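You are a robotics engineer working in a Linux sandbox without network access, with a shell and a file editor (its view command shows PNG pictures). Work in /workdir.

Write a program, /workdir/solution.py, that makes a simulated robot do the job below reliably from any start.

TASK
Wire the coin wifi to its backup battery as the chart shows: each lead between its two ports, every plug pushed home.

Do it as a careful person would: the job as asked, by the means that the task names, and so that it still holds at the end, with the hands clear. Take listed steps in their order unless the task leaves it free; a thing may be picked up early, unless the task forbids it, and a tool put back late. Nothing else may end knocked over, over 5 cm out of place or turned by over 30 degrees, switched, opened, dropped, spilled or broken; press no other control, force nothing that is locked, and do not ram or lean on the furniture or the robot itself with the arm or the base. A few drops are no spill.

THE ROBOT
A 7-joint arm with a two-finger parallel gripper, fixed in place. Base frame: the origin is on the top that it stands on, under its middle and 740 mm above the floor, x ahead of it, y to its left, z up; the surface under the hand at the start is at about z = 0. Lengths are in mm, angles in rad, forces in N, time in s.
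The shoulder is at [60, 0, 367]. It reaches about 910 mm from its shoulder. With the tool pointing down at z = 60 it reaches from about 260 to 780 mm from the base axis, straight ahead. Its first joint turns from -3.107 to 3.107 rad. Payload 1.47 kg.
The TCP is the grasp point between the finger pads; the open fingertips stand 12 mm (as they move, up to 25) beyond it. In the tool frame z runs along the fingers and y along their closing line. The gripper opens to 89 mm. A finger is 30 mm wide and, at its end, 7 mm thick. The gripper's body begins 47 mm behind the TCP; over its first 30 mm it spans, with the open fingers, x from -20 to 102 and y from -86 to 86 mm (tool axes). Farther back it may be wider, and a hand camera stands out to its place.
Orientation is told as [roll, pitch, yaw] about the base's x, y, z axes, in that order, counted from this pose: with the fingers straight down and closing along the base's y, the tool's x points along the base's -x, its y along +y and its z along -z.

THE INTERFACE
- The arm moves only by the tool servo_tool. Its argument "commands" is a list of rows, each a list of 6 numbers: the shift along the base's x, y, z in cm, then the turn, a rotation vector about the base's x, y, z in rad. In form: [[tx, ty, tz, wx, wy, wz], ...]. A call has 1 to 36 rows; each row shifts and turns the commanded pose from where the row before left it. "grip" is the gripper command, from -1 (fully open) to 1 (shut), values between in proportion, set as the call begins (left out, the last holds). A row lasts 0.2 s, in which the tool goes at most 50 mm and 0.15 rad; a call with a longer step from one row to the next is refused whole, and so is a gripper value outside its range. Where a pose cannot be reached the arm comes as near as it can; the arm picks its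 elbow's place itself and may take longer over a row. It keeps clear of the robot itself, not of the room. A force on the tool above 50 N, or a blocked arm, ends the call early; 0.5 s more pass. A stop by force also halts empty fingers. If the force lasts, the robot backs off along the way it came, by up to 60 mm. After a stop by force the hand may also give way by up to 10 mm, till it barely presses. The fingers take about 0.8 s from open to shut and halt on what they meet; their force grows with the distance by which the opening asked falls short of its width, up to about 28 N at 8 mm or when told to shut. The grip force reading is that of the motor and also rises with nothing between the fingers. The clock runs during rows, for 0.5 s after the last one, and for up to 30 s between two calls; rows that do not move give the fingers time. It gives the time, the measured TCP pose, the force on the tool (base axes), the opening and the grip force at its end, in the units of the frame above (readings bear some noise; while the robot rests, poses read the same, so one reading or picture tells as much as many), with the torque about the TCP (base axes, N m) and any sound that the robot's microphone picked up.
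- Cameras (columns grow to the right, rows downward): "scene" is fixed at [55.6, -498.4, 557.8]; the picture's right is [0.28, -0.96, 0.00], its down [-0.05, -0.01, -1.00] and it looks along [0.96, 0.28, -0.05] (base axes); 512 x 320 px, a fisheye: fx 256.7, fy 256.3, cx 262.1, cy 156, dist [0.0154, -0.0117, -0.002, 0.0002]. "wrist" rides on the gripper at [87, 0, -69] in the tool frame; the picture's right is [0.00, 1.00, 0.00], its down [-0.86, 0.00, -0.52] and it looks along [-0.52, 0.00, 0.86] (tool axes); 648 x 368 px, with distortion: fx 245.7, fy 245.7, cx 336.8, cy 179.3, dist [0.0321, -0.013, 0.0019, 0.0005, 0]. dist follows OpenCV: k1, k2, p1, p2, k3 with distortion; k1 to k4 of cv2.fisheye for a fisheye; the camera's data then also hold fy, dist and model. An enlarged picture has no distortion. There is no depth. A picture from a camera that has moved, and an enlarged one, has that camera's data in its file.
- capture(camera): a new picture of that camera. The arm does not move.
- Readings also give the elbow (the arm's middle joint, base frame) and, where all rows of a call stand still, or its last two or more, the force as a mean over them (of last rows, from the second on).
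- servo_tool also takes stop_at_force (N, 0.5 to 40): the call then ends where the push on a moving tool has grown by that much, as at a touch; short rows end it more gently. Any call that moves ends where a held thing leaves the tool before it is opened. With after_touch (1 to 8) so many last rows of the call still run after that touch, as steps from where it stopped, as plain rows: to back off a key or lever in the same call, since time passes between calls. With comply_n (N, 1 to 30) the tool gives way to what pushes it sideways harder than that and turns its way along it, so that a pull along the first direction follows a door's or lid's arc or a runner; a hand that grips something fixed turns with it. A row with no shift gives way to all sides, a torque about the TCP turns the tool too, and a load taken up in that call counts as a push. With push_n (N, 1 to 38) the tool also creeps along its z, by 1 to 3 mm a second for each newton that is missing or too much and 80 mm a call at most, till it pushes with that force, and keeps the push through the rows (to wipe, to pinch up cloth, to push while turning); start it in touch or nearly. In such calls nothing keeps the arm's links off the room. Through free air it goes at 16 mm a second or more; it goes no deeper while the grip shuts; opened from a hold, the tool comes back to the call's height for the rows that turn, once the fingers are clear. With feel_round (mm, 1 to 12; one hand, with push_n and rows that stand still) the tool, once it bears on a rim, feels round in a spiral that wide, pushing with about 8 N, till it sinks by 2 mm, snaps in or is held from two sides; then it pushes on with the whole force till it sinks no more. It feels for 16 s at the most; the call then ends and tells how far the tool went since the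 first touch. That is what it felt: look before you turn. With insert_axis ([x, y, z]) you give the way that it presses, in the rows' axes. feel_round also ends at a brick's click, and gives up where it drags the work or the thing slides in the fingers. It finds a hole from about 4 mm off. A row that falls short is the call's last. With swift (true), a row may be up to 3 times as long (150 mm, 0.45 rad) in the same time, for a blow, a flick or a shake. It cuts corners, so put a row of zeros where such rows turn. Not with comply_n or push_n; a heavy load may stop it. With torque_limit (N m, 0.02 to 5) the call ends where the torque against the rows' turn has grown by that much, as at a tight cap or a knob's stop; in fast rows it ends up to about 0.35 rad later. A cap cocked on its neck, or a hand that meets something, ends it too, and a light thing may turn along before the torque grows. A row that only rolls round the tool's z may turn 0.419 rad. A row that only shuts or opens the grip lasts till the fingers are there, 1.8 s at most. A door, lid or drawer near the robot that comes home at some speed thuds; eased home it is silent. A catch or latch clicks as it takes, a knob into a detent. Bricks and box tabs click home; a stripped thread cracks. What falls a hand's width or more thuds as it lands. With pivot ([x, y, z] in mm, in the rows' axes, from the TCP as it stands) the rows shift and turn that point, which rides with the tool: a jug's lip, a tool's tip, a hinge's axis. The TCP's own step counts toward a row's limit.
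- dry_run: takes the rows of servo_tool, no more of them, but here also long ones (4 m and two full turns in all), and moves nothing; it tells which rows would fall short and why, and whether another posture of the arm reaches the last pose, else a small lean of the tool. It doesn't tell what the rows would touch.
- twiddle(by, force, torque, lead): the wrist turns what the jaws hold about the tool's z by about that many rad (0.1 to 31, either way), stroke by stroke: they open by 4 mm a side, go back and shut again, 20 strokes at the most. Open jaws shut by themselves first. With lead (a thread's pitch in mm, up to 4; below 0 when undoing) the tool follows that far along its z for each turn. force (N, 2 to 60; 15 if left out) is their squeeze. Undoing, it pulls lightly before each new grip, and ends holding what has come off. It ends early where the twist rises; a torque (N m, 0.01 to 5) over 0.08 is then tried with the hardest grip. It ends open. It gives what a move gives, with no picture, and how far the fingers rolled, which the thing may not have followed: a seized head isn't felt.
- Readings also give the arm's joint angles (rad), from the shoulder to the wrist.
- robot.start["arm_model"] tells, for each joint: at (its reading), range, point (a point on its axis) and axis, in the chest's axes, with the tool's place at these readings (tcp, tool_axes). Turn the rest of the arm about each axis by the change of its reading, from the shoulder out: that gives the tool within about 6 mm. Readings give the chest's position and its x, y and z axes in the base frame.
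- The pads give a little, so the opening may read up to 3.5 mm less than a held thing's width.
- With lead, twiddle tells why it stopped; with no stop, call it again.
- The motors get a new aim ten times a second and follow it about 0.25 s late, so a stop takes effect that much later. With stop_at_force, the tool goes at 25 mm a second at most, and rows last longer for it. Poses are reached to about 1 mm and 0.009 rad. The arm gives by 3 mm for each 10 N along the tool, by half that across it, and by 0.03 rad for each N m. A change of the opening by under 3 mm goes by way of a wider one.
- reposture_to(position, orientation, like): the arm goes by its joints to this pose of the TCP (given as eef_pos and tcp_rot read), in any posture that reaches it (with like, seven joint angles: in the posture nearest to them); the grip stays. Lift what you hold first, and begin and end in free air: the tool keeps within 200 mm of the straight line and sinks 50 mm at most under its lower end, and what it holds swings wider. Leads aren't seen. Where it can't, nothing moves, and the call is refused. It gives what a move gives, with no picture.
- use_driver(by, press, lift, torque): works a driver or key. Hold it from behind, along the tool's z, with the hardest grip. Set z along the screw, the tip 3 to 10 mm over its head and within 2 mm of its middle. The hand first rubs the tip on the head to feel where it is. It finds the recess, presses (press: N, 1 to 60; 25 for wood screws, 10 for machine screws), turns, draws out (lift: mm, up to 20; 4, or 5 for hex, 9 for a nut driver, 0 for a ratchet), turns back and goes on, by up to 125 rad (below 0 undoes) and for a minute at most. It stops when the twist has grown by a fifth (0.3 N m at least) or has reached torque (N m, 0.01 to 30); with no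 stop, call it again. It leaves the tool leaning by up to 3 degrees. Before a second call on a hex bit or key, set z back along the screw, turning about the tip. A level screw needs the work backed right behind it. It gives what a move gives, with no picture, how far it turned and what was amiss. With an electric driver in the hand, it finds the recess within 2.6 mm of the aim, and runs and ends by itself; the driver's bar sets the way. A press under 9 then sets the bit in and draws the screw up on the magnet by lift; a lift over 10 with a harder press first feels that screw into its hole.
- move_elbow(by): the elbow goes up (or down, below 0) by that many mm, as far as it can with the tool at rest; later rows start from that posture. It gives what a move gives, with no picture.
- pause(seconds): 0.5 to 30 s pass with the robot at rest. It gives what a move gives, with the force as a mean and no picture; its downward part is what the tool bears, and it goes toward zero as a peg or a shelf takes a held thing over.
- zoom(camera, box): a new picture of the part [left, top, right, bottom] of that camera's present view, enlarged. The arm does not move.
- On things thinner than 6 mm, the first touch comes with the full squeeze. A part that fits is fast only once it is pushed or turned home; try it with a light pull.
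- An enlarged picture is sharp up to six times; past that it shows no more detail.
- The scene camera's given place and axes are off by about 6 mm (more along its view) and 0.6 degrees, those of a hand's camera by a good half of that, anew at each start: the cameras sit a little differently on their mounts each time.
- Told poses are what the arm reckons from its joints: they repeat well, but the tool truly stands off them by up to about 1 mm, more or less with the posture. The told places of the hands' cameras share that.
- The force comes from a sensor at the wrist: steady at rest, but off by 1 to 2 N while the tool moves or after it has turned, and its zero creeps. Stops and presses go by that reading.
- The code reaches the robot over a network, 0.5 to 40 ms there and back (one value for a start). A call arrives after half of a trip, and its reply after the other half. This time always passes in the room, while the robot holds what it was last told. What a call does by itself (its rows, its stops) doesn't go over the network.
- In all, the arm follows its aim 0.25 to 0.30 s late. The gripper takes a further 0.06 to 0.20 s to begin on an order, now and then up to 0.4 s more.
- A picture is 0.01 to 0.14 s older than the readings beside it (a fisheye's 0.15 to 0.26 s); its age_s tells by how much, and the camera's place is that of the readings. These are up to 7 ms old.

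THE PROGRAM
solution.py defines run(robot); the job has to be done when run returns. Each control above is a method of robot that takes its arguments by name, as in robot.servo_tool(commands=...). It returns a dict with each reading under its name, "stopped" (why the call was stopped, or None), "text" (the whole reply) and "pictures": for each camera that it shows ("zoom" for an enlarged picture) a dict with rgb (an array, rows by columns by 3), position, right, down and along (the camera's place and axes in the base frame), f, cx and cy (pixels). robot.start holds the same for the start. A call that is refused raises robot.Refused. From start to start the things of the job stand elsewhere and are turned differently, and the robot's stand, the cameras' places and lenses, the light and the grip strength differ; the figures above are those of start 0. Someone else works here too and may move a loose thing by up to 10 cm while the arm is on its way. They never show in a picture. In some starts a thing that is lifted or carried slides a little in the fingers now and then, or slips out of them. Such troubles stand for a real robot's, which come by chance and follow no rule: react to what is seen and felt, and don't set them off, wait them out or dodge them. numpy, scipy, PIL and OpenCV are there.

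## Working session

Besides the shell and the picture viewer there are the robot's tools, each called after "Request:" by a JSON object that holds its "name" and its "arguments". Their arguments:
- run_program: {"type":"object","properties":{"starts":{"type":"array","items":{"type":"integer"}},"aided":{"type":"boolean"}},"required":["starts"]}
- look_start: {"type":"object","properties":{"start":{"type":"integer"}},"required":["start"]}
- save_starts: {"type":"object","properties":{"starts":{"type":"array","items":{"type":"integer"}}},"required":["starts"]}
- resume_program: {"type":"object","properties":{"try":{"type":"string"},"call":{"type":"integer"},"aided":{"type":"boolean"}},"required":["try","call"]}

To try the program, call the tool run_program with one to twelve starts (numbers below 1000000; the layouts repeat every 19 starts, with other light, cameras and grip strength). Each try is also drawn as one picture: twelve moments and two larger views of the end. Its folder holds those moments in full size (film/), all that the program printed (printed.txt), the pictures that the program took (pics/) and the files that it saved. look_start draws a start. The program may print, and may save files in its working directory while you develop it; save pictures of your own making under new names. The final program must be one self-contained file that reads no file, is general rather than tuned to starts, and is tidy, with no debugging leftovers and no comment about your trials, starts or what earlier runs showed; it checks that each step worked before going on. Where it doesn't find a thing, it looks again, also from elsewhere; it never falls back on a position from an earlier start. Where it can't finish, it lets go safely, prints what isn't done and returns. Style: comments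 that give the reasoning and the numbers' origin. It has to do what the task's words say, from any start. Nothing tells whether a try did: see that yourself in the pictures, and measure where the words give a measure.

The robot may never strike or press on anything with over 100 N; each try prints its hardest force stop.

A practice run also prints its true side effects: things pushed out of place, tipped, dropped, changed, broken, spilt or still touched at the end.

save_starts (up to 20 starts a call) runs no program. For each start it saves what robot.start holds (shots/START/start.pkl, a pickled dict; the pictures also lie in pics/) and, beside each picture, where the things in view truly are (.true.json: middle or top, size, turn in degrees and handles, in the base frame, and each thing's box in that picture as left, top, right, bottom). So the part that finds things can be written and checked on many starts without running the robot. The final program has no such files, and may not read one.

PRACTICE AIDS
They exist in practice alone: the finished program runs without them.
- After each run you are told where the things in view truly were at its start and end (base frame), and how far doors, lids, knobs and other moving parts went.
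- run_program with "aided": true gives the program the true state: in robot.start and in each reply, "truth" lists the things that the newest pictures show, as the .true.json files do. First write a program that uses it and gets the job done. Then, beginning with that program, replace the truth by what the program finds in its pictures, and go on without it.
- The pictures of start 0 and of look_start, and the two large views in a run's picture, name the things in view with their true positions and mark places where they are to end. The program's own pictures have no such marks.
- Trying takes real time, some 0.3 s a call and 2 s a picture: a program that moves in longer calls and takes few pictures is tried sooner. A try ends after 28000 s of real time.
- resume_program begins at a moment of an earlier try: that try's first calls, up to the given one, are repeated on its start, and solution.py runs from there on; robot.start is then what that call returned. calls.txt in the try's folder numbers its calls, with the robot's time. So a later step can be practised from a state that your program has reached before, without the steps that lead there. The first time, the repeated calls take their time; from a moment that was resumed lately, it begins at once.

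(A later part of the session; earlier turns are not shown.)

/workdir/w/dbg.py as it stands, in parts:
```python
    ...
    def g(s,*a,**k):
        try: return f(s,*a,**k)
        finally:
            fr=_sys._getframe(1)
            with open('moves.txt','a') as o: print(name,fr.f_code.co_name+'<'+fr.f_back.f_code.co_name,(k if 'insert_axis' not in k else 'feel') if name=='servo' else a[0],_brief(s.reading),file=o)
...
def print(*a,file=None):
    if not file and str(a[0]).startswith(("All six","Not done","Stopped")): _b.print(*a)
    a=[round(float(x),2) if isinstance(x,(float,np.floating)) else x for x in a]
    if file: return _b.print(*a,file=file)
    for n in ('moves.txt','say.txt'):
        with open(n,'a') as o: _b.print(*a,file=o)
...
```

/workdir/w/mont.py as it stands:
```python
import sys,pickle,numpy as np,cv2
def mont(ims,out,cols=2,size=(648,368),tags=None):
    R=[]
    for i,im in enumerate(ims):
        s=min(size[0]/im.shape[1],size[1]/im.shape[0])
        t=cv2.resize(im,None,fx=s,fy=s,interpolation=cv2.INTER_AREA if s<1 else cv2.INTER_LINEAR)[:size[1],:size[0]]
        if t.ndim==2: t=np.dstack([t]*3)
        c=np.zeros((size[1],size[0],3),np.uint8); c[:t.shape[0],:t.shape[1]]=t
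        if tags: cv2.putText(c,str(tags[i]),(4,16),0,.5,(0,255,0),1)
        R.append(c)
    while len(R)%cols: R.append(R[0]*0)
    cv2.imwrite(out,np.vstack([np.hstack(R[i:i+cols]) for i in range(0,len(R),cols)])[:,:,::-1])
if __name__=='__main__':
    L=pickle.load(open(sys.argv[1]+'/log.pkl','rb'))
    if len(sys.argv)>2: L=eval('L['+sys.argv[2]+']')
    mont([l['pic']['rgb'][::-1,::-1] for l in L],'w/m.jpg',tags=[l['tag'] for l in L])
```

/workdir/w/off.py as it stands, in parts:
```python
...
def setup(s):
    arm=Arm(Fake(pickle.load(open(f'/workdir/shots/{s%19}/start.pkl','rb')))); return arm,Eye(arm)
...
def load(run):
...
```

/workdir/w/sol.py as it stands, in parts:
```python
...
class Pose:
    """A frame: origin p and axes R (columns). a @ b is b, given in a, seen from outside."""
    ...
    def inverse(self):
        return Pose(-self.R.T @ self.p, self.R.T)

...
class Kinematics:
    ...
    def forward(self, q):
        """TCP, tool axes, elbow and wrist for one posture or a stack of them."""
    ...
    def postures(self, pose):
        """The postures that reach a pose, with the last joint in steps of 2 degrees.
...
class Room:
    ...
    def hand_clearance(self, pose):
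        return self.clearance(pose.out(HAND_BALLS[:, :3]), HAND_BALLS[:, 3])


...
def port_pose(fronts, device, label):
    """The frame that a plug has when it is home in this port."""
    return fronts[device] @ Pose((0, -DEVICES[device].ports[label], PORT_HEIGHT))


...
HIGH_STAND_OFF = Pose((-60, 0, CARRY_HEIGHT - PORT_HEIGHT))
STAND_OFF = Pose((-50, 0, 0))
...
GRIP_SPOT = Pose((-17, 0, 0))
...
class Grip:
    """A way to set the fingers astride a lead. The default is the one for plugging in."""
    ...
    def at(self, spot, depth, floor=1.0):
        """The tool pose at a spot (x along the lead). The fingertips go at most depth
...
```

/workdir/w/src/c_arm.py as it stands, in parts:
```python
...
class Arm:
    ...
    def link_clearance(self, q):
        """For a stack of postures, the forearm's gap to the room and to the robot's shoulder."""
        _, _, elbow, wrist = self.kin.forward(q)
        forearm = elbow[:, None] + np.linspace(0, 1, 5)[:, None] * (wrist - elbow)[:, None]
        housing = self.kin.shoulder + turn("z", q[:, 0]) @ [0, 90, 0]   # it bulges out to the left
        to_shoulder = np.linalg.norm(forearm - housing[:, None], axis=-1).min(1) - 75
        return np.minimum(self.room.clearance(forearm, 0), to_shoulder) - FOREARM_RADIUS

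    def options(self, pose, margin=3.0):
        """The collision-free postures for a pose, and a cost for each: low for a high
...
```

```bash
cd /workdir/w; cat src/f_port.py src/g_plug.py src/h_map.py; cat dbg.py off.py ed.py build.sh say.sh
```

```text
# ------------------------------------------------- ports, camera calibration

FACE_CELL = 0.4   # mm a pixel in straightened pictures of a device's front
MIDLINE = np.array([15.0, 0.0, 20.0])   # between the fingertips, on the camera's side (tool frame)


def port_pose(fronts, device, label):
    """The frame that a plug has when it is home in this port."""
    return fronts[device] @ Pose((0, -DEVICES[device].ports[label], PORT_HEIGHT))


def face_points(half_width, half_height):
    """A raster on a port frame's y-z plane."""
    ys, zs = (np.arange(-round(half / FACE_CELL), round(half / FACE_CELL) + 1) * FACE_CELL
              for half in (half_width, half_height))
    return grid([0], ys, zs).reshape(len(ys), len(zs), 3)


def port_likeness(view, port, device, label, search, size=RING_RADIUS + 2):
    """Correlation with a drawn port, for shifts of up to `search` along the front.

    It uses the blue channel, in which the ring stands out from black and orange alike.
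    """
    _, y, z = np.moveaxis(face_points(size, size), -1, 0)
    radius = np.hypot(y, z)
    rim = np.maximum(np.abs(y) - 6.4, np.abs(z) - 4.6) if label in FLAT_PORTS else radius - 3.1
    casing = 1.5 if DEVICES[device].colour == "white" else 0.0
    drawn = (ramp(rim, -0.5, 0.5) + (casing - 1) * ramp(radius - RING_RADIUS, -0.5, 0.5)).astype(np.float32)
    margin = round(search / FACE_CELL) * FACE_CELL + round(size / FACE_CELL) * FACE_CELL
    face = view.sample(view.rgb[..., 2], port.out(face_points(margin, margin)))
    return cv2.matchTemplate(face, drawn, cv2.TM_CCOEFF_NORMED)


def peak(likeness):
    """The best correlation and its shift in the port's frame, to a fraction of a cell."""
    inner = likeness[1:-1, 1:-1]
    i, j = np.array(np.unravel_index(inner.argmax(), inner.shape)) + 1
    fine = [np.clip((a - c) / min(2 * (a - 2 * b + c), -1e-9), -1, 1)
            for a, b, c in (likeness[i - 1:i + 2, j], likeness[i, j - 1:j + 2])]
    cells = np.array([i, j]) + fine - (np.array(likeness.shape) - 1) / 2
    return likeness[i, j], np.r_[0, cells * FACE_CELL]


def sight_ports(view, fronts, device, search):
    """Sightings (view, device, label, pixel) of a device's ports; all of them or none."""
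    ports = {label: port_pose(fronts, device, label) for label in DEVICES[device].ports}
    if unit(fronts[device].p - view.camera.p) @ fronts[device].ahead < 0.45:
        return []   # too grazing
    # The ports are sought together, so that neither a letter nor a neighbour passes for one.
    together = sum(ndimage.maximum_filter(port_likeness(view, port, device, label, search), round(8 / FACE_CELL))
                   for label, port in ports.items())
    common = Pose(peak(together)[1])
    sightings = []
    for label, port in ports.items():
        score, shift = peak(port_likeness(view, port @ common, device, label, 9))
        place = (port @ common).out([shift])
        if score < 0.7 or view.sample(view.unhidden, place)[0] < 1:
            return []
        sightings.append((view, device, label, view.project(place)[0]))
    return sightings


def sight_midline(view):
    """The picture column of the point midway between the fingertips, or None.

    It is taken from the dark fingers' outer edges against the table.
    """
    ys = np.arange(-30, 30, 0.1)
    strip = view.tool.out(grid(MIDLINE[:1], ys, MIDLINE[2] + np.arange(-2, 2.1, 0.25)))
    brightness = view.sample(view.rgb.max(-1), strip).reshape(len(ys), -1).mean(1)
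    slope = ndimage.gaussian_filter1d(brightness, 3, order=1) / brightness.max()
    outer, edges = view.gap / 2 + FINGER_THICKNESS, []
    for side in (1, -1):
        outward = side * slope * (np.abs(ys - side * outer) < 5)
        edges.append(ys[outward.argmax()])
    if abs((edges[0] - edges[1]) / 2 - outer) > 1.5:
        return None
    return view.project(view.tool.out(MIDLINE + [0, np.mean(edges), 0]))[0]


def adjust(eye, fronts, sightings, midline=None):
    """Fit the fronts and the camera's mount to the sightings; returns the misses in mm.

    midline, a view with its column between the fingers, pins the mount sideways, which
    the ports alone leave uncertain by a millimetre or two.
    """
    rough = dict(fronts)

    def miss(view, place, pixel):
        return (view.project(place) - pixel) / view.focal * view.camera.into(place)[2]

    def port_misses(x):
        eye.mount_error = Pose.from_vector(x)
        for name, (dx, dy, spin) in zip(DEVICES, x[6:].reshape(-1, 3)):
            fronts[name] = rough[name] @ Pose((dx, dy, 0), turn("z", spin))
        return np.array([miss(view, port_pose(fronts, device, label).p, pixel)
                         for view, device, label, pixel in sightings])

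    # The mount is told to about 3 mm and 0.35 degrees; the arm's own errors blur each
    # sighting by about half a millimetre. A front that was not sighted stays where it is.
    spread = np.r_[[3.0] * 3, [0.006] * 3, [40, 40, 0.1] * len(DEVICES)]

    def residuals(x):
        rows = [port_misses(x).ravel() / 0.5, x / spread]
        if midline:
            view, column = midline
            rows.append(miss(view, view.tool.out(MIDLINE), column)[:1] / 0.1)
        return np.concatenate(rows)

    fit = least_squares(residuals, np.zeros(len(spread)), x_scale=spread, loss="soft_l1", f_scale=2.0)
    return np.linalg.norm(port_misses(fit.x), axis=1)


def find_ports(arm, eye, fronts):
    """Refine the fronts from close views; from unlike sides these also give the mount."""
    views, sightings = [], []
    for farther in (0, 50, 100):
        # device, degrees aside, degrees of dip, distance
        for device, aside, dip, distance in (("router", 0, 50, 330), ("battery", -30, 35, 210),
                                             ("router", 0, 30, 200), ("coin box", 30, 35, 210)):
            arm.room.set_devices(fronts)
            front = fronts[device]
            if not arm.go([eye.pose_to_see(front.out(PORT_HEIGHT * UP), front.heading + np.radians(angle),
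                                           np.radians(dip), distance + farther)
                           for angle in sorted((-30, -15, 0, 15, 30), key=lambda a: abs(a - aside))]):
                continue
            views += [eye.look(), eye.zoom(front.out(grid([0], [-100, 100], [20, 80])))]
            sightings = [s for view in views for name in DEVICES for s in sight_ports(view, fronts, name, 40)]
            if sightings:
                sightings = [s for s, m in zip(sightings, adjust(eye, fronts, sightings)) if m < 1.5]
        places = [{tuple(s[0].tool.p) for s in sightings if s[1] == name} for name in DEVICES]
        if min(map(len, places)) >= 2:
            break
    else:
        raise Trouble("the ports were not made out")
    router = fronts["router"]
    for aside in (0, -120, 120):
        if arm.go([eye.pose_to_see(router.out((-220, aside - 100, 0)), router.heading + np.radians(angle),
                                   np.radians(65), 300) for angle in (30, 0, 60, -30, -60)]):
            view = eye.zoom(arm.pose.out(MIDLINE + grid([0], [-34, 34], [0])))
            column = sight_midline(view)
            if column is not None:
                adjust(eye, fronts, sightings, (view, column))
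                break
    arm.room.set_devices(fronts)


# ------------------------------------------------------------ measuring plugs

EDGE_RADIUS = 2.0   # of the plug's body


def plug_solids(kind):
    """Corner points of the body (less its rounded edges) and of the boot."""
    core = kind.half - EDGE_RADIUS
    body = grid([EDGE_RADIUS - kind.length, -EDGE_RADIUS], [-core, core], [-core, core])
    ring = turn("x", np.linspace(0, 2 * np.pi, 12, endpoint=False)) @ UP
    boot = np.vstack([ring * kind.boot - [kind.length, 0, 0],
                      ring * BOOT_END - [kind.length + BOOT_LENGTH, 0, 0]])
    return body, boot


def hull_distance(pixels, corners):
    """Distance of pixels from the convex hull of the corners, below zero inside it."""
    corners = corners[cv2.convexHull(corners.astype(np.float32), returnPoints=False)[:, 0]]
    ex, ey = (np.roll(corners, -1, 0) - corners).T
    dx, dy = pixels[:, :1] - corners[:, 0], pixels[:, 1:] - corners[:, 1]
    part = np.clip((dx * ex + dy * ey) / (ex * ex + ey * ey + 1e-9), 0, 1)
    distance = np.sqrt(((dx - part * ex) ** 2 + (dy - part * ey) ** 2).min(1))
    return np.where((ex * dy - ey * dx >= 0).all(1), -distance, distance)


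class Patch:
    """The pixels of a view round the place where a plug is expected."""

    def __init__(self, view, colour, pose, margin):
        self.view, self.solids = view, plug_solids(PLUGS[colour])
        corners = pose.out(np.vstack(self.solids))
        self.mm = max(view.camera.into(corners)[:, 2].mean(), 30) / view.focal[0]
        outline = view.project(corners)
        stride = max(1, int(max(0.3, margin / 12) / self.mm))
        low = np.maximum(outline.min(0) - margin / self.mm, 0).astype(int)
        high = np.minimum(outline.max(0) + margin / self.mm, view.raw.shape[1::-1]).astype(int)
        self.pixels = grid(np.arange(low[0], high[0], stride), np.arange(low[1], high[1], stride))
        index = tuple(self.pixels.T[::-1].astype(int))
        self.own = view.mask(colour)[index]
        foreign = cv2.dilate(view.other_leads(colour), np.ones((5, 5)))[index] > 0.5
        self.usable = ~foreign & (view.unhidden[index] > 0)
        # The wire bends any way, so a cone behind the boot is left out of the comparison.
        rim = self.solids[1][12:]
        cone = view.project(pose.out(np.vstack([rim, rim * [1, 3, 3] - [20, 0, 0]])))
        self.usable &= hull_distance(self.pixels, cone) > 0

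    def distance(self, pose):
        """Each pixel's distance in mm from the outline that the plug has in this pose."""
        body, boot = (hull_distance(self.pixels, self.view.project(pose.out(solid))) * self.mm
                      for solid in self.solids)
        return np.minimum(body - EDGE_RADIUS, boot)

    def misfit(self, pose, blur):
        drawn = 0.5 - 0.5 * np.tanh(self.distance(pose) / max(blur, self.mm))
        return (drawn - self.own) * self.usable * np.sqrt(2000 / max(len(self.pixels), 1))

    def agreement(self, pose):
        """1 if the plug's colour fills its outline and ends there, less otherwise."""
        distance, slack = self.distance(pose), 0.6 + self.mm
        inside = (distance < -slack) & self.usable
        halo = (distance > slack) & (distance < slack + 2) & self.usable
        if inside.sum() < 8 or halo.sum() < 8:
            return 0.0
        return self.own[inside].mean() - self.own[halo].mean()


def fit_plug(views, colour, guess, spread, blurs):
    """Move the plug's model till its outline matches the colour in all views.

    spread tells how far the guess may be off along and about the plug's axes; the fit
    runs once for each of the blurs (mm). Returns the pose and the worst agreement.
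    """
    spread, x = np.array(spread, float), np.zeros(6)
    for blur in blurs:
        patches = [Patch(view, colour, guess @ Pose.from_vector(x * spread), 2.5 + 3 * blur) for view in views]

        def misfit(x):
            pose = guess @ Pose.from_vector(x * spread)
            return np.concatenate([patch.misfit(pose, blur) for patch in patches] + [x * (0.5 + blur)])

        x = least_squares(misfit, x, max_nfev=15, ftol=1e-4).x
    pose = guess @ Pose.from_vector(x * spread)
    return pose, min(patch.agreement(pose) for patch in patches)


def held_edge(view, colour, pose, top):
    """How far above its place in this pose the plug's outline ends, at its top front or
    its bottom rear edge (measured along the plug's z); None if no edge shows.

    The pads mirror the plug's colour and glare bleaches its top, so fit_plug is of no use
    between the fingers. Here a faint tint is enough, but it has to span their gap.
    """
    kind, outward = PLUGS[colour], 1 if top else -1
    x = -EDGE_RADIUS if top else EDGE_RADIUS - kind.length
    ray = unit(pose.into(view.camera.p) - (x, 0, outward * kind.half))
    edge = outward * (kind.half - EDGE_RADIUS + EDGE_RADIUS / abs(ray[0]))   # where the ray grazes
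    ys, zs = np.linspace(1 - kind.half, kind.half - 1, 48), outward * np.arange(-12, 12, 0.1)
    tint = view.tint(colour)
    if top and colour == "blue":
        # It turns purple where it mirrors the coin box; this mix ignores grey and orange.
        tint = np.maximum(tint, view.rgb @ np.float32([0.45, -1, 0.55]) / (view.rgb.max(-1) + GRAIN))
    tint = view.sample(tint, pose.out(grid([x], ys, edge + zs))).reshape(len(ys), -1)
    # Below the plug, its wire covers the middle, and another wire may hide one corner.
    profiles = [np.median(tint, axis=0)] if top else np.percentile(np.split(tint, 2), 22, axis=1)
    found = []
    for profile in profiles:
        drop = np.convolve(ramp(profile, 0.03, 0.12), np.repeat([-1, 1], 25) / 25, "valid")
        if drop.max() > 0.3:   # the step is then placed where the tint falls fastest
            near = drop.argmax() + 25 + np.arange(-12, 5)
            found.append(zs[near[ndimage.gaussian_filter1d(profile, 2, order=1)[near].argmin()]])
    return min(found, key=abs, default=None)


def fit_held_plug(view, colour, guess, spread):
    """Correct a held plug's pose from its two edges; None if they do not show.

    Between the pads it can only slide (x, z) and pitch. The edges give two equations for
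    these three, so the least change, in units of spread, is taken.
    """
    kind, spread, pose = PLUGS[colour], np.array(spread), guess
    corners = np.array([[0, 0, kind.half], [-kind.length, 0, -kind.half]])
    for _ in range(3):
        offsets = [held_edge(view, colour, pose, top) for top in (True, False)]
        if None in offsets:
            return None
        rays = corners - pose.into(view.camera.p)
        slope = -rays[:, 2] / rays[:, 0]
        effect = np.column_stack([slope, np.ones(2), slope * corners[:, 2] - corners[:, 0] + MIDDLE[0]])
        dx, dz, pitch = spread * np.linalg.lstsq(effect * spread, offsets, rcond=None)[0]
        pose = pose @ Pose(MIDDLE + (dx, 0, dz), turn("y", pitch)) @ Pose(-MIDDLE)
    return pose


# ------------------------------------------------------------- finding leads

MAP_CELL = 2.0


@dataclass
class Lead:
    """What a look over the table showed of one lead."""
    wire: np.ndarray   # points on the table that have its colour
    plugs: list        # rough poses of its loose plugs, the surest first


def map_leads(views, row):
    """Find the leads on the table before and beside the row (the router's front frame)."""
    xs, ys = np.arange(-480, 110, MAP_CELL), np.arange(-640, 640, MAP_CELL)
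    points = row.out(grid(xs, ys, [6])).reshape(len(xs), len(ys), 3)
    leads = {}
    for colour, kind in PLUGS.items():
        share = share_of_colour(views, colour, points)
        # Specks are dropped; a wire's piece between two crossings is still larger.
        pieces, _ = ndimage.label(share > 0.35, np.ones((3, 3)))
        wire = (pieces > 0) & (np.bincount(pieces.ravel())[pieces] >= 12)
        found = [identify_plug(views, colour, Pose(points[i, j] * [1, 1, 0] + kind.half * UP, row.R @ turn("z", heading)))
                 for i, j, heading in thick_places(share)]
        plugs = []
        for score, pose in sorted(found, key=lambda entry: -entry[0]):
            if score > 0.55 and all(np.linalg.norm(pose.out(MIDDLE) - other.out(MIDDLE)) > 15 for other in plugs):
                plugs.append(pose)
        leads[colour] = Lead(points[wire], plugs)
    return leads


def identify_plug(views, colour, middle):
    """Fit a plug to a thick place and tell its ends apart; returns a score and its pose."""
    seeing = [view for view in views if view.sample(view.unhidden, middle.out(grid([-25, 25], [0], [0]))).all()]
    if not seeing:
        return 0.0, middle
    for blur in (2.5, 1.2):
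        # The boot and the wire have the plug's colour; the pin has not.
        ahead, behind = (share_of_colour(seeing, colour, middle.out(
            grid(side * np.arange(19, 36, 2), np.arange(-8, 9, 2), [0]))).mean() for side in (1, -1))
        guess = middle @ Pose(R=turn("z", np.pi * (ahead > behind))) @ Pose(-MIDDLE)
        pose, agreement = fit_plug(seeing, colour, guess, (8, 8, 2, 0.05, 0.05, 0.3), (blur,))
        middle = pose @ Pose(MIDDLE)
    return agreement - min(ahead, behind), pose


def thick_places(share):
    """Cells and headings (modulo half a turn) where a plug's body fits into a colour map."""
    steps = np.arange(-8, 9) * MAP_CELL
    around = grid(steps, steps, [0]).reshape(len(steps), len(steps), 3)
    headings, fills = np.radians(np.arange(0, 180, 10)), []
    for heading in headings:
        along, across, _ = np.moveaxis(np.abs(around @ turn("z", heading)), -1, 0)
        body = ramp(along, 15, 13) * ramp(across, 8, 6)
        fills.append(cv2.filter2D(share, -1, body / body.sum(), borderType=cv2.BORDER_CONSTANT))
    best, which, places = np.max(fills, axis=0), np.argmax(fills, axis=0), []
    while best.max() > 0.55 and len(places) < 5:   # a bare wire fills less than half
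        i, j = np.unravel_index(best.argmax(), best.shape)
        places.append((i, j, headings[which[i, j]]))
        cv2.circle(best, (int(j), int(i)), round(30 / MAP_CELL), 0, -1)
    return places


def trace_wire(wire, start):
    """The wire's course in steps of 5 mm, from its point nearest to start to its far end."""
    _, kept = np.unique(np.round(wire[:, :2] / 4), axis=0, return_index=True)
    points = wire[kept]
    spans = cdist(points, points)
    # Hops bridge what other leads hide; their extra cost keeps the way on the wire.
    costs = np.where(spans < 45, spans + 3 * np.maximum(spans - 7, 0), 0)
    first = np.linalg.norm(points[:, :2] - start[:2], axis=1).argmin()
    far, came_from = dijkstra(costs, indices=first, return_predecessors=True)
    way = [np.where(np.isfinite(far), far, 0).argmax()]
    while came_from[way[-1]] >= 0:
        way.append(came_from[way[-1]])
    near = cdist(points[way[::-1]], wire) < 8   # the mean of these is the wire's middle
    course = near @ wire / near.sum(1, keepdims=True)
    run = np.r_[0, np.linalg.norm(np.diff(course, axis=0), axis=1).cumsum()]
    return np.column_stack([np.interp(np.arange(0, run[-1] + 1, 5), run, column) for column in course.T])



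# ---- development hooks (not part of the final program)
import pickle as _pk, sys as _sys, time as _time
_LOG=[]
_vi=View.__init__
def _init(s,eye,picture,tool,gap):
    _vi(s,eye,picture,tool,gap)
    f=_sys._getframe(2); tag=f.f_code.co_name+'<'+f.f_back.f_code.co_name
    s.index=len(_LOG); _LOG.append(0)
    e=dict(tag=f'{s.index} {tag}',pic=picture,tool=(tool.p,tool.R),gap=gap,truth=eye.arm.reading.get('truth'),t=eye.arm.reading['t'],
        err=(eye.mount_error.p,eye.mount_error.R),gains=eye.gains,boxes=[(b.p,b.R,h) for b,h in eye.arm.room.boxes],q=eye.arm.joints)
    with open('views.pkl','ab') as o: _pk.dump(e,o)
    with open('moves.txt','a') as o: print('VIEW',e['tag'],file=o)
View.__init__=_init
def _brief(r):
    return ' '.join(f'{k[:6]}={v}'.replace(', ',',')[:90] for k,v in r.items() if v is not None and k not in('pictures','text','truth','chest axes','chest position','arm_model','elbow') and not k.startswith(('joints','stopped i')))
def _wrap(name):
    f=getattr(Arm,name)
    def g(s,*a,**k):
        try: return f(s,*a,**k)
        finally:
            fr=_sys._getframe(1)
            with open('moves.txt','a') as o: print(name,fr.f_code.co_name+'<'+fr.f_back.f_code.co_name,(k if 'insert_axis' not in k else 'feel') if name=='servo' else a[0],_brief(s.reading),file=o)
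    setattr(Arm,name,g)
_wrap('servo'); _wrap('take_posture')
np.set_printoptions(suppress=True,precision=2,linewidth=170)
import builtins as _b
def print(*a,file=None):
    if not file and str(a[0]).startswith(("All six","Not done","Stopped")): _b.print(*a)
    a=[round(float(x),2) if isinstance(x,(float,np.floating)) else x for x in a]
    if file: return _b.print(*a,file=file)
    for n in ('moves.txt','say.txt'):
        with open(n,'a') as o: _b.print(*a,file=o)
_fp=fit_plug
def fit_plug(views,colour,guess,*a,**k):
    r=_fp(views,colour,guess,*a,**k)
    with open('fits.pkl','ab') as o: _pk.dump(dict(by=_sys._getframe(1).f_code.co_name,views=[v.index for v in views],colour=colour,guess=(guess.p,guess.R),pose=(r[0].p,r[0].R),agreement=r[1]),o)
    return r
import sys,pickle,time,glob,json; sys.path.insert(0,'/workdir/w')
from sol import *
from mont import mont
np.set_printoptions(suppress=True,precision=2,linewidth=170)
class Fake:
    def __init__(s,start): s.start=start
def setup(s):
    arm=Arm(Fake(pickle.load(open(f'/workdir/shots/{s%19}/start.pkl','rb')))); return arm,Eye(arm)
def draw_pts(im,v,P,col=(0,255,0),r=1):
    for p in v.project(P).reshape(-1,2): cv2.circle(im,tuple(int(x) for x in (p*16).round()),r*16,col,-1,cv2.LINE_AA,4)
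def draw_dev(v,fronts):
    im=(v.raw*(0.6+0.4*v.unhidden[...,None])).astype(np.uint8)
    for n,k in DEVICES.items():
        C=grid([0,k.depth],[-k.width/2,k.width/2],[0,k.height]); P=v.project(fronts[n].out(C)).round().astype(int)
        for i in range(8):
            for b in (1,2,4):
                if not i&b: cv2.line(im,tuple(map(int,P[i])),tuple(map(int,P[i|b])),(0,255,0),1)
    return im
def load(run):
    if not str(run).startswith('/'): run=glob.glob(f'/workdir/runs/{int(run):03d}_*')[0]
    s=int(run.split('start')[-1].split('_')[0]); arm,eye=setup(s); V=[]
    with open(run+'/views.pkl','rb') as f:
        while True:
            try: e=pickle.load(f)
            except EOFError: break
            v=View(eye,e['pic'],Pose(*e['tool']),e['gap']); v.tag=e['tag']; v.e=e; V.append(v)
    e=V[-1].e; eye.first=V[0]; eye.mount=V[0].tool.inverse()@V[0].told
    eye.mount_error=Pose(*e['err']); eye.gains=e['gains']
    fronts={n:Pose(p,R)@Pose([-h[0],0,-h[2]]) for n,(p,R,h) in zip(DEVICES,e['boxes'][arm.room.fixed:])}
    if fronts: arm.room.set_devices(fronts)
    return arm,eye,V,fronts
def cal(s):
    arm,eye,V,fronts=load(f'/workdir/runs/007_start{s}'); V=[v for v in V if 'run<<' in v.tag]
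    for search in (40,8):
        S=[x for v in V for d in DEVICES for x in sight_ports(v,fronts,d,search)]; m=adjust(eye,fronts,S)
    arm.room.set_devices(fronts)
    return arm,eye,V,fronts
def rect(v,P): return np.dstack([v.sample(v.raw[...,c].astype(np.float32),P) for c in range(3)]).astype(np.uint8)
def draw_plug(v,colour,pose,im=None,col=(0,255,0)):
    im=v.raw.copy() if im is None else im
    k=PLUGS[colour]; body,boot=plug_solids(k); body=np.vstack([body+EDGE_RADIUS*unit(d) for d in grid([-1,0,1],[-1,0,1],[-1,0,1]) if d.any()])
    for s in (body,boot):
        cv2.polylines(im,[cv2.convexHull((v.project(pose.out(s))*16).astype(np.int32))],True,col,1,cv2.LINE_AA,4)
    return im
def sub(f,a,b,n=1):
    p='/workdir/w/src/'+f if not f.startswith('/') else f
    import glob; p=glob.glob(p+'*')[0]
    s=open(p).read(); assert s.count(a)>=1,(f,a); assert n!=1 or s.count(a)==1,('many',f,a); open(p,'w').write(s.replace(a,b))
def between(f,a,b,new):
    import glob; p=glob.glob('/workdir/w/src/'+f+'*')[0]
    s=open(p).read(); i=s.index(a); j=s.index(b,i+1) if b else len(s); open(p,'w').write(s[:i]+new+s[j:])
#!/bin/bash
# usage: build.sh [extra files appended for development]
cd /workdir; cat w/src/*.py > w/sol.py; cat w/sol.py "$@" > solution.py
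#!/bin/bash
# say.sh run [pattern to drop]
cd /workdir/runs
for d in $(ls -dv $1*); do echo; echo -n "--- $d"; grep -vE "^(top 1.0|top 0.9|both 1.0|both 0.9|closed F|miss|wire|towed|in port.* (1.0|0.9.?) .( ?[01]|-0.[0-7])${2:+|$2})" $d/say.txt | sed -E 's/np.float64//g; s/Grip.lean=.(-?[0-9].[0-9]{1,2})[0-9]*., roll=.(-?[0-9].[0-9]{1,2})[0-9]*., flip=(.)[a-z]*./\1,\2,\3/; s/(-?[0-9]{2,3})\.[0-9]*/\1/g; s/([0-9]\.[0-9])[0-9]([] ])/\1\2/g' | awk '/^(==|All|Not)/{printf "\n"} {printf "%s|", $0}' | sed 's/  */ /g; s/ lead to//g; s/hemmed False chain True//; s/\[ /[/g'; done
```

```bash
cd /workdir/w; for s in 1 6 8; do echo "--- $s"; uniq /workdir/runs/011_start$s/say.txt | grep -vE "^(miss|both|closed)" | head -70 | cut -c1-130 | tail -42; done
```

```text
--- 1
hemmed False chain False [-233.63  201.39    6.62] 96.47
blue lead to battery 5 V: the hand can get neither at the plug nor at its wire
== blue lead to battery 5 V 2
top 1.0 [1.63 0.03 0.18]
hemmed False chain False [-233.71  201.8     6.68] 96.47
blue lead to battery 5 V: the hand can get neither at the plug nor at its wire
== blue lead to battery 5 V 2
top 1.0 [ 1.76 -0.22  0.16]
hemmed False chain False [-233.6   201.92    6.66] 96.55
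blue lead to battery 5 V: the hand can get neither at the plug nor at its wire
== blue lead to battery 5 V 2
top 1.0 [ 1.38 -0.16  0.12]
hemmed False chain False [-233.51  201.62    6.62] 96.43
blue lead to battery 5 V: the hand can get neither at the plug nor at its wire
== blue lead to coin box POWER 2
top 1.0 [-0.25 -1.19  0.66]
hemmed False chain True [-159.49 -466.75    7.16] -83.55
held [0.27 0.   0.39] 0.62
port 0.96 [0.   0.15 0.25]
push [0.1  0.51 0.03] snap
== red lead to battery 12 V 1
red lead to battery 12 V: there is no place to see the plug from
== red lead to battery 12 V 1
red lead to battery 12 V: there is no place to see the plug from
== red lead to battery 12 V 1
red lead to battery 12 V: there is no place to see the plug from
== red lead to battery 12 V 1
red lead to battery 12 V: there is no place to see the plug from
== blue lead to battery 5 V 1
top 1.0 [1.56 0.   0.18]
hemmed False chain False [-233.78  201.91    6.68] 96.43
blue lead to battery 5 V: the hand can get neither at the plug nor at its wire
== blue lead to battery 5 V 1
top 1.0 [ 1.7  -0.04  0.05]
hemmed False chain False [-233.77  201.87    6.55] 96.42
blue lead to battery 5 V: the hand can get neither at the plug nor at its wire
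== blue lead to battery 5 V 1
top 1.0 [ 1.51 -0.44  0.14]
hemmed False chain False [-233.45  201.97    6.64] 96.37
blue lead to battery 5 V: the hand can get neither at the plug nor at its wire
== blue lead to battery 5 V 1
top 1.0 [ 1.23 -0.37  0.23]
--- 6
== yellow lead to router LAN 2
top 1.0 [1.44 1.43 1.34]
hemmed False chain True [-139.61  -19.85    8.84] 71.54
held [ 0.27 -0.    0.28] 0.9
port 0.95 [0.   0.03 0.21]
push [-0.18 -0.4   0.22] snap
== yellow lead to coin box DATA 1
top 1.0 [ 1.44 -0.02  1.1 ]
hemmed False chain True [-160.47 -367.25    8.6 ] -86.92
held [-0.04 -0.    1.01] -2.61
port 0.98 [0.   0.16 0.17]
push [-1.52 -0.52  0.19] snap
Trying another way: a move was refused: it found no way there; nothing moved
== blue lead to battery 5 V 2
top 1.0 [0.55 0.97 0.17]
hemmed False chain False [-134.48  370.55    6.67] 79.34
blue lead to battery 5 V: the hand can get neither at the plug nor at its wire
== blue lead to battery 5 V 2
top 1.0 [0.43 0.65 0.16]
hemmed False chain False [-134.42  370.3     6.66] 79.59
blue lead to battery 5 V: the hand can get neither at the plug nor at its wire
== blue lead to battery 5 V 2
top 1.0 [0.79 1.16 0.15]
hemmed False chain False [-134.65  370.61    6.65] 79.51
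blue lead to battery 5 V: the hand can get neither at the plug nor at its wire
== blue lead to battery 5 V 2
top 1.0 [0.39 0.53 0.14]
hemmed False chain False [-134.36  370.35    6.64] 79.54
blue lead to battery 5 V: the hand can get neither at the plug nor at its wire
== blue lead to coin box POWER 2
top 1.0 [-0.65 -0.05  0.43]
hemmed False chain True [-251.84 -290.76    6.93] -99.69
held [0.62 0.   0.62] 2.22
port 0.97 [0.   0.51 0.22]
push [-1.21 -0.28  0.14] snap
== blue lead to battery 5 V 1
top 1.0 [0.99 0.87 0.14]
hemmed False chain False [-135.37  367.9     6.64] 80.47
blue lead to battery 5 V: the hand can get neither at the plug nor at its wire
== blue lead to battery 5 V 1
top 1.0 [0.52 0.93 0.25]
hemmed False chain False [-135.5   367.83    6.75] 80.54
--- 8
== yellow lead to coin box DATA 1
top 1.0 [-0.5   1.08  0.94]
hemmed False chain False [ -18.11 -345.64    8.44] -50.88
move by plug Grip(lean=np.float64(0.6981317007977318), roll=np.float64(0.0), flip=False) [ -18.11 -345.64    8.44] [-121.91 -285.4
== yellow lead to coin box DATA 1
top 1.0 [-0.07 -0.52  0.84]
hemmed False chain True [-122.96 -285.54    8.34] -49.8
held [ 0.17 -0.    0.57] -0.35
port 0.85 [0.   0.23 1.11]
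push [-0.07  0.27  0.27] snap
== blue lead to battery 5 V 2
top 1.0 [ 0.38 -2.1   0.3 ]
hemmed False chain False [-129.89  455.47    6.8 ] 82.69
blue lead to battery 5 V: the hand can get neither at the plug nor at its wire
== blue lead to battery 5 V 2
top 1.0 [-0.   -1.88  0.28]
hemmed False chain False [-129.88  455.29    6.78] 82.75
blue lead to battery 5 V: the hand can get neither at the plug nor at its wire
== blue lead to battery 5 V 2
top 1.0 [ 0.6  -2.35  0.2 ]
hemmed False chain False [-129.79  455.54    6.7 ] 82.76
blue lead to battery 5 V: the hand can get neither at the plug nor at its wire
== blue lead to battery 5 V 2
top 1.0 [ 0.19 -2.26  0.28]
hemmed False chain False [-129.81  455.32    6.78] 82.66
blue lead to battery 5 V: the hand can get neither at the plug nor at its wire
== blue lead to coin box POWER 2
top 1.0 [-1.86  0.11  0.62]
hemmed False chain True [-217.18 -209.16    7.12] -96.71
held [ 0.06  0.   -0.25] 0.98
port 0.96 [0.   0.13 0.52]
push [-2.26  0.49  0.39] 
== blue lead to battery 5 V 1
top 1.0 [ 0.64 -3.7   0.43]
hemmed False chain False [-143.88  356.87    6.93] 87.62
blue lead to battery 5 V: the hand can get neither at the plug nor at its wire
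== blue lead to battery 5 V 1
top 1.0 [ 0.55 -3.15  0.44]
hemmed False chain False [-143.92  356.53    6.94] 87.65
blue lead to battery 5 V: the hand can get neither at the plug nor at its wire
== blue lead to battery 5 V 1
top 1.0 [ 0.6  -3.13  0.45]
```

```bash
cd /workdir/w; cat > t1.py <<'E'
from off import *
import json
for s in range(19):
    arm,eye=setup(s)
    T=json.load(open(glob.glob(f'/workdir/shots/{s}/pics/*scene.true.json')[0]))
    if s==0: print(json.dumps(T)[:1500])
    break
for s in (1,6,8):
    arm,eye,V,fr=load(f'/workdir/runs/011_start{s}')
    print(s,'shoulder',arm.kin.shoulder,'row',fr['router'].p,np.degrees(fr['router'].heading))
    port=port_pose(fr,'battery','5 V')
    plug=Pose((400,0,6.5)); g=Grip().at(plug@GRIP_SPOT,5.5); held=g.inverse()@plug
    for n,P in (('high',port@HIGH_STAND_OFF),('off',port@STAND_OFF),('port',port)):
        pose=P@held.inverse(); q=arm.kin.postures(pose)
        print(n,pose.p,arm.room.hand_clearance(pose),len(q),len(arm.options(pose)[0]), (arm.link_clearance(q).max(),arm.kin.forward(q)[2][:,2].max()) if len(q) else None)
        if len(q):
            qq,c=arm.options(pose)
            if len(qq): print(qq[c.argsort()[:2]],c.min())
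print(arm.kin.low,arm.kin.high)
E
python3 t1.py
```

```text
{"time_s": 0.0, "things": [{"name": "red lead", "centre": [374.0, 11.0, 5.0], "corners": [[242.0, 126.0, 6.0], [242.0, 126.0, 6.0], [489.0, -115.0, 7.0], [489.0, -115.0, 7.0]], "top_z": 9.0, "box": [37, 302, 183, 395]}, {"name": "red plug", "centre": [228.0, 143.0, 7.0], "size": [13.0, 13.0, 48.0], "yaw": 40.0, "tilt": 90, "foot_top_z": [0.0, 13.0], "box": [40, 343, 63, 363]}, {"name": "red plug", "centre": [498.0, -135.0, 7.0], "size": [13.0, 13.0, 48.0], "yaw": 25.0, "tilt": 90, "foot_top_z": [0.0, 13.0], "box": [169, 339, 187, 348]}, {"name": "yellow lead", "centre": [547.0, -99.0, 3.0], "corners": [[415.0, 9.0, 7.0], [415.0, 9.0, 7.0], [679.0, -206.0, 7.0], [679.0, -206.0, 7.0]], "top_z": 7.0, "box": [111, 300, 229, 359]}, {"name": "yellow plug", "centre": [396.0, 23.0, 8.0], "size": [15.0, 15.0, 51.0], "yaw": 51.0, "tilt": 90, "foot_top_z": [0.0, 15.0], "box": [103, 335, 126, 352]}, {"name": "yellow plug", "centre": [697.0, -221.0, 8.0], "size": [15.0, 15.0, 51.0], "yaw": 51.0, "tilt": 90, "foot_top_z": [0.0, 15.0], "box": [225, 309, 240, 318]}, {"name": "blue lead", "centre": [477.0, -118.0, 2.0], "corners": [[245.0, 71.0, 6.0], [245.0, 71.0, 6.0], [709.0, -309.0, 6.0], [709.0, -309.0, 6.0]], "top_z": 6.0, "box": [37, 276, 260, 405]}, {"name": "blue plug", "centre": [229.0, 85.0, 7.0], "size": [13.0, 13.0, 48.0], "yaw": 49.0, "tilt": 90, "foot_top_z": [0.0, 13.0], "box": [49, 351, 76, 374]}, {"name": "blue plug", "centre": [726.0, -323.0, 7.0], "size": [13.0, 13.0, 48.0
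1 shoulder [ 60.1   0.  366.9] row [549.61 160.05   0.  ] -90.04083726739354
high [829.56 247.51 103.86] 67.41775293352228 0 0 None
off [829.55 237.51  73.86] 54.94700668773254 0 0 None
port [829.49 187.51  73.86] 7.370950243217052 0 0 None
6 shoulder [ 60.1   0.1 367.1] row [ 290.47 -399.8     0.  ] -0.051860557116953226
high [ 203.12 -119.73  103.86] 4.5353551871665445 119 43 (np.float64(38.57824899736784), np.float64(644.8072971331702))
[[ 0.27 -0.43 -1.33  2.98  2.57 -0.06 -0.52]
 [ 0.27 -0.43 -1.35  2.98  2.6  -0.06 -0.56]] 8.961431623446947
off [ 213.12 -119.74   73.86] -15.12676808803836 142 0 (np.float64(46.87726648592647), np.float64(661.0754809344653))
port [ 263.12 -119.78   73.86] -14.78906049715344 199 0 (np.float64(58.29437905858691), np.float64(656.8410013936953))
8 shoulder [ 60.2   0.  367. ] row [399.99 389.36   0.  ] 90.1136920942977
high [119.44 301.37 103.86] 14.873231911961625 293 104 (np.float64(84.47642037198602), np.float64(654.9144679193796))
[[ 2.65  0.15 -1.1   2.78  2.4   0.2   0.77]
 [ 2.58  0.14 -1.04  2.77  2.43  0.18  0.73]] 5.763197662407716
off [119.42 311.37  73.86] -15.12676808803836 350 0 (np.float64(89.98974092310937), np.float64(641.0229379016439))
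port [119.34 361.37  73.86] 1.4538000400517923 362 0 (np.float64(110.96058684073634), np.float64(628.613084170387))
[-3.05 -2.02 -3.05 -0.05 -3.05 -1.66 -3.05] [3.05 2.06 3.05 3.16 3.05 3.11 3.05]
```

```bash
cd /workdir/w; cat > lay.py <<'E'
from off import *
import json
def things(s):
    T={}
    for f in glob.glob(f'/workdir/shots/{s}/pics/*.true.json'):
        for t in json.load(open(f))['things']: T.setdefault(t['name'],{})[tuple(t.get('centre',t.get('top',[0])))]=t
    return T
if __name__=='__main__':
    T=things(1)
    for n,v in T.items(): print(n,list(v.values())[0])
E
python3 lay.py | cut -c1-260; grep -n -B12 -A6 "refused" /workdir/runs/011_start15/moves.txt | cut -c1-250 | head -60
```

```text
red lead {'name': 'red lead', 'centre': [626.0, 308.0, 4.0], 'corners': [[804.0, 279.0, 6.0], [455.0, 360.0, 11.0], [455.0, 360.0, 11.0], [804.0, 279.0, 6.0]], 'top_z': 11.0, 'box': [63, 209, 155, 237]}
red plug {'name': 'red plug', 'centre': [825.0, 277.0, 7.0], 'size': [13.0, 13.0, 48.0], 'yaw': -95.0, 'tilt': 90, 'foot_top_z': [0.0, 13.0], 'box': [55, 222, 66, 229]}
yellow lead {'name': 'yellow lead', 'centre': [392.0, 285.0, 3.0], 'corners': [[553.0, 340.0, 7.0], [553.0, 340.0, 7.0], [228.0, 240.0, 7.0], [228.0, 240.0, 7.0]], 'top_z': 7.0, 'box': [123, 169, 217, 233]}
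yellow plug {'name': 'yellow plug', 'centre': [575.0, 349.0, 8.0], 'size': [15.0, 15.0, 51.0], 'yaw': -68.0, 'tilt': 90, 'foot_top_z': [0.0, 15.0], 'box': [112, 224, 127, 238]}
blue lead {'name': 'blue lead', 'centre': [417.0, 356.0, 2.0], 'corners': [[715.0, 390.0, 6.0], [715.0, 390.0, 6.0], [118.0, 323.0, 6.0], [118.0, 323.0, 6.0]], 'top_z': 6.0, 'box': [79, 177, 258, 269]}
blue plug {'name': 'blue plug', 'centre': [736.0, 392.0, 7.0], 'size': [13.0, 13.0, 48.0], 'yaw': -84.0, 'tilt': 90, 'foot_top_z': [0.0, 13.0], 'box': [74, 248, 88, 258]}
wiring chart {'name': 'wiring chart', 'centre': [562.0, -78.0, 175.0], 'size': [420.0, 140.0, 349.0], 'yaw': -180.0, 'tilt': 0, 'foot_top_z': [0.0, 349.0], 'box': [24, 25, 174, 155]}
304-both 0.99 [ 545.52 -393.74    7.53] [  0.19   1.75 -68.1 ]
305-servo slide<close_on {} t=380.9 eef_po=[535.1,-368.1,47.8] tcp_ro=[0.0,-0.436,-1.187] force=[-0.8,-2.7,2.5] wrist_=[0.51,-0.04,0.07] finger=26.0 grip_f=0.0 joint =[-0.935,1.19,0.77,1.424,1.637,-0.876,1.649]
306-servo slide<close_on {'stop_at_force': 6} t=382.4 eef_po=[535.4,-368.0,30.2] tcp_ro=[0.0,-0.436,-1.187] force=[0.2,-0.2,0.1] wrist_=[0.0,0.03,-0.01] finger=26.0 grip_f=0.1 joint =[-0.918,1.223,0.745,1.41,1.613,-0.855,1.674]
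307-servo set_gap<close_on {'grip': 1.0} t=383.6 eef_po=[535.3,-368.1,30.1] tcp_ro=[0.0,-0.436,-1.187] force=[0.3,-0.4,0.5] mean f=[0.16,-0.08,0.38] wrist_=[0.06,0.05,-0.01] finger=15.1 grip_f=27.3 joint =[-0.918,1.223,0.745,1.41,1.613,-0.855,1.676]
308-closed False 15.1
309-servo slide<carry {} t=384.7 eef_po=[529.5,-354.3,36.4] tcp_ro=[0.0,-0.436,-1.187] force=[-0.3,-0.2,-0.2] wrist_=[0.0,-0.03,0.03] finger=14.8 grip_f=28.0 joint =[-0.923,1.173,0.742,1.508,1.593,-0.852,1.751]
310-servo slide<follow {'stop_at_force': 5.0} t=388.2 eef_po=[534.8,-367.6,102.9] tcp_ro=[0.0,-0.436,-1.187] force=[-0.1,-0.2,-0.1] wrist_=[0.04,-0.02,0.02] finger=14.8 grip_f=28.1 joint =[-0.969,1.089,0.819,1.445,1.735,-0.927,1.566]
311-take_posture follow<carry [-0.9   1.04  0.71  1.43  1.84 -0.86  1.54] t=389.1 eef_po=[534.9,-367.6,102.6] tcp_ro=[0.0,-0.436,-1.187] force=[-0.1,0.2,-0.3] wrist_=[-0.04,-0.03,0.0] finger=14.8 grip_f=27.8 joint =[-0.887,1.028,0.674,1.431,1.868,-0.
312-servo slide<follow {'stop_at_force': 5.0} t=391.4 eef_po=[547.1,-331.6,103.0] tcp_ro=[0.002,-0.436,-0.792] force=[0.2,0.5,-0.5] wrist_=[-0.08,0.01,-0.03] finger=14.8 grip_f=28.1 joint =[-0.974,0.935,0.749,1.642,1.81,-0.674,1.279]
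313-take_posture follow<carry [-0.93  0.91  0.68  1.64  1.87 -0.63  1.26] t=392.2 eef_po=[547.0,-331.8,103.0] tcp_ro=[0.002,-0.436,-0.792] force=[-0.1,0.1,-0.6] wrist_=[-0.03,-0.04,0.01] finger=14.8 grip_f=27.3 joint =[-0.915,0.899,0.66,1.632,1.895,-
314-servo slide<follow {'stop_at_force': 5.0} t=394.4 eef_po=[561.2,-298.0,103.3] tcp_ro=[0.0,-0.434,-0.396] force=[0.5,0.2,-0.5] wrist_=[-0.03,0.03,-0.02] finger=15.1 grip_f=27.8 joint =[-1.056,0.935,0.84,1.674,1.915,-0.581,0.799]
315-take_posture follow<carry [-0.31  0.61 -0.14  2.05  1.06  0.1   2.09] t=394.4 eef_po=[561.2,-298.0,103.3] tcp_ro=[0.0,-0.434,-0.396] force=[0.5,0.2,-0.5] wrist_=[-0.03,0.03,-0.02] finger=15.1 grip_f=27.8 joint =[-1.056,0.935,0.84,1.674,1.915,-0.5
316:yellow lead to coin box DATA: a move was refused: it found no way there; nothing moved
317-servo slide<put_down {'stop_at_force': 8} t=395.4 eef_po=[561.0,-298.1,103.3] tcp_ro=[0.0,-0.434,-0.396] force=[-0.1,0.2,-0.1] mean f=[-0.1,-0.01,-0.12] wrist_=[-0.04,-0.02,-0.01] finger=15.1 grip_f=27.3 joint =[-1.056,0.935,0.838,1.676,1.915,-0.
318-servo slide<put_down {'stop_at_force': 4} stoppe=stopped in row 4: the force on the tool changed by as much as was asked; the comman t=399.2 eef_po=[561.5,-297.4,32.4] tcp_ro=[0.0,-0.434,-0.396] force=[0.1,0.6,1.5] wrist_=[0.0,-0.07,0.02] finger=
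319-servo set_gap<release {'grip': 0.4157303370786517} t=400.4 eef_po=[561.6,-297.3,32.0] tcp_ro=[0.0,-0.434,-0.396] force=[0.7,1.0,2.1] mean f=[0.5,1.06,2.14] wrist_=[-0.06,-0.01,-0.01] finger=26.0 grip_f=0.0 joint =[-0.911,0.997,0.632,1.696,1.749,-
320-servo slide<release {} t=401.5 eef_po=[547.4,-292.3,63.1] tcp_ro=[0.0,-0.434,-0.396] force=[-0.1,0.4,-0.2] wrist_=[-0.07,-0.02,-0.03] finger=26.0 grip_f=0.0 joint =[-0.967,0.899,0.677,1.787,1.799,-0.429,0.997]
321-servo slide<rise {} t=402.7 eef_po=[547.5,-292.0,110.9] tcp_ro=[0.0,-0.434,-0.396] force=[0.3,0.2,0.0] wrist_=[-0.05,0.04,-0.03] finger=26.0 grip_f=0.0 joint =[-1.073,0.866,0.826,1.759,1.929,-0.545,0.829]
322-take_posture swing<travel [-0.42  0.14  0.35  2.07  0.97  0.07  1.67] t=404.5 eef_po=[691.3,-94.7,388.7] tcp_ro=[-0.459,-0.811,0.632] force=[0.3,0.5,-0.8] wrist_=[-0.04,-0.07,-0.04] finger=26.0 grip_f=0.1 joint =[-0.424,0.141,0.354,2.072,0.932,0.
--
498-both 1.0 [ 615.03 -294.16    6.79] [ -0.74   1.25 -61.64]
499-servo slide<close_on {} t=623.1 eef_po=[601.8,-269.7,48.2] tcp_ro=[-0.005,-0.438,-1.077] force=[-0.6,-2.1,2.5] wrist_=[0.43,0.01,0.07] finger=26.0 grip_f=0.1 joint =[-0.634,1.185,0.649,1.319,1.775,-0.86,1.656]
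500-servo slide<close_on {'stop_at_force': 6} t=624.6 eef_po=[602.2,-269.9,30.5] tcp_ro=[-0.005,-0.44,-1.077] force=[0.2,-0.1,0.2] wrist_=[0.02,0.03,0.0] finger=26.0 grip_f=0.0 joint =[-0.62,1.22,0.63,1.302,1.756,-0.841,1.677]
501-servo set_gap<close_on {'grip': 1.0} t=625.8 eef_po=[602.3,-270.0,30.5] tcp_ro=[0.0,-0.431,-1.079] force=[0.4,-0.2,0.0] mean f=[0.29,-0.13,0.05] wrist_=[0.0,0.03,0.0] finger=12.8 grip_f=28.0 joint =[-0.627,1.222,0.637,1.297,1.765,-0.841,1.663]
502-closed False 12.8
503-servo slide<carry {} t=626.9 eef_po=[594.1,-257.1,36.2] tcp_ro=[0.0,-0.431,-1.079] force=[0.2,0.0,-0.3] wrist_=[-0.01,0.03,0.0] finger=12.8 grip_f=28.1 joint =[-0.621,1.166,0.625,1.398,1.751,-0.827,1.738]
504-servo slide<follow {'stop_at_force': 5.0} t=630.5 eef_po=[602.4,-269.7,103.9] tcp_ro=[0.0,-0.431,-1.079] force=[-0.2,0.4,-0.1] wrist_=[-0.04,-0.03,0.0] finger=12.8 grip_f=28.0 joint =[-0.674,1.089,0.707,1.33,1.864,-0.923,1.559]
505-take_posture follow<carry [-0.62  1.05  0.61  1.33  1.95 -0.87  1.54] t=631.3 eef_po=[602.3,-269.9,103.9] tcp_ro=[0.002,-0.433,-1.079] force=[-0.3,0.0,-0.4] wrist_=[-0.01,-0.06,0.01] finger=12.8 grip_f=28.0 joint =[-0.613,1.049,0.592,1.321,1.974,
506-servo slide<follow {'stop_at_force': 5.0} t=632.9 eef_po=[589.1,-284.7,103.8] tcp_ro=[-0.002,-0.438,-0.705] force=[0.2,0.4,-0.9] wrist_=[-0.08,0.0,-0.02] finger=12.8 grip_f=27.5 joint =[-0.796,0.942,0.665,1.55,1.916,-0.66,1.206]
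507-take_posture follow<carry [-0.75  0.92  0.59  1.54  2.01 -0.62  1.15] t=633.7 eef_po=[589.7,-283.8,104.1] tcp_ro=[0.0,-0.438,-0.705] force=[0.2,0.6,-0.5] wrist_=[-0.09,-0.01,-0.03] finger=12.8 grip_f=27.8 joint =[-0.749,0.918,0.592,1.538,1.998,-0
508-servo slide<follow {'stop_at_force': 5.0} t=635.3 eef_po=[587.4,-293.2,103.6] tcp_ro=[0.004,-0.44,-0.333] force=[-0.2,0.3,-1.0] wrist_=[-0.05,-0.09,-0.01] finger=12.8 grip_f=28.4 joint =[-0.998,0.995,0.826,1.531,2.018,-0.604,0.616]
509-take_posture follow<carry [-0.14  0.68 -0.31  1.95  1.16  0.22  2.02] t=635.3 eef_po=[587.4,-293.2,103.6] tcp_ro=[0.004,-0.44,-0.333] force=[-0.2,0.3,-1.0] wrist_=[-0.05,-0.09,-0.01] finger=12.8 grip_f=28.4 joint =[-0.998,0.995,0.826,1.531,2.018,
510:blue lead to coin box POWER: a move was refused: it found no way there; nothing moved
511-servo slide<put_down {'stop_at_force': 8} t=636.2 eef_po=[587.5,-293.3,103.9] tcp_ro=[0.001,-0.441,-0.333] force=[0.2,0.1,-0.2] mean f=[0.03,0.1,-0.13] wrist_=[-0.01,0.03,-0.02] finger=12.8 grip_f=28.6 joint =[-0.997,0.995,0.826,1.531,2.018,-0.60
512-servo slide<put_down {'stop_at_force': 4} stoppe=stopped in row 4: the force on the tool changed by as much as was asked; the comman t=640.1 eef_po=[587.0,-293.2,30.4] tcp_ro=[0.003,-0.441,-0.333] force=[0.3,-0.2,0.5] wrist_=[0.01,0.01,0.01] fing
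513-servo set_gap<release {'grip': 0.4157303370786517} t=641.3 eef_po=[587.0,-293.2,30.3] tcp_ro=[0.003,-0.441,-0.335] force=[0.0,-0.2,-0.1] mean f=[0.03,-0.15,0.11] wrist_=[0.02,-0.01,0.02] finger=26.0 grip_f=0.1 joint =[-0.894,1.077,0.663,1.531,1.9
514-servo slide<release {} t=642.4 eef_po=[572.4,-288.0,62.0] tcp_ro=[0.003,-0.441,-0.333] force=[0.2,-0.6,0.1] wrist_=[0.06,0.03,0.06] finger=26.0 grip_f=0.0 joint =[-0.939,0.969,0.688,1.642,1.944,-0.456,0.763]
515-servo slide<rise {} t=643.6 eef_po=[572.7,-289.0,111.9] tcp_ro=[0.001,-0.441,-0.333] force=[0.0,-0.4,0.0] wrist_=[0.05,-0.01,0.02] finger=26.0 grip_f=0.2 joint =[-1.025,0.925,0.817,1.625,2.028,-0.569,0.648]
516-take_posture swing<travel [-0.93  0.85  0.69  1.56  2.03 -0.8   0.64] t=644.6 eef_po=[522.1,-342.4,148.7] tcp_ro=[-0.265,-0.304,-0.328] force=[0.0,-0.1,0.2] wrist_=[0.0,0.01,0.0] finger=26.0 grip_f=0.0 joint =[-0.922,0.848,0.674,1.562,2.046,-0.79
```

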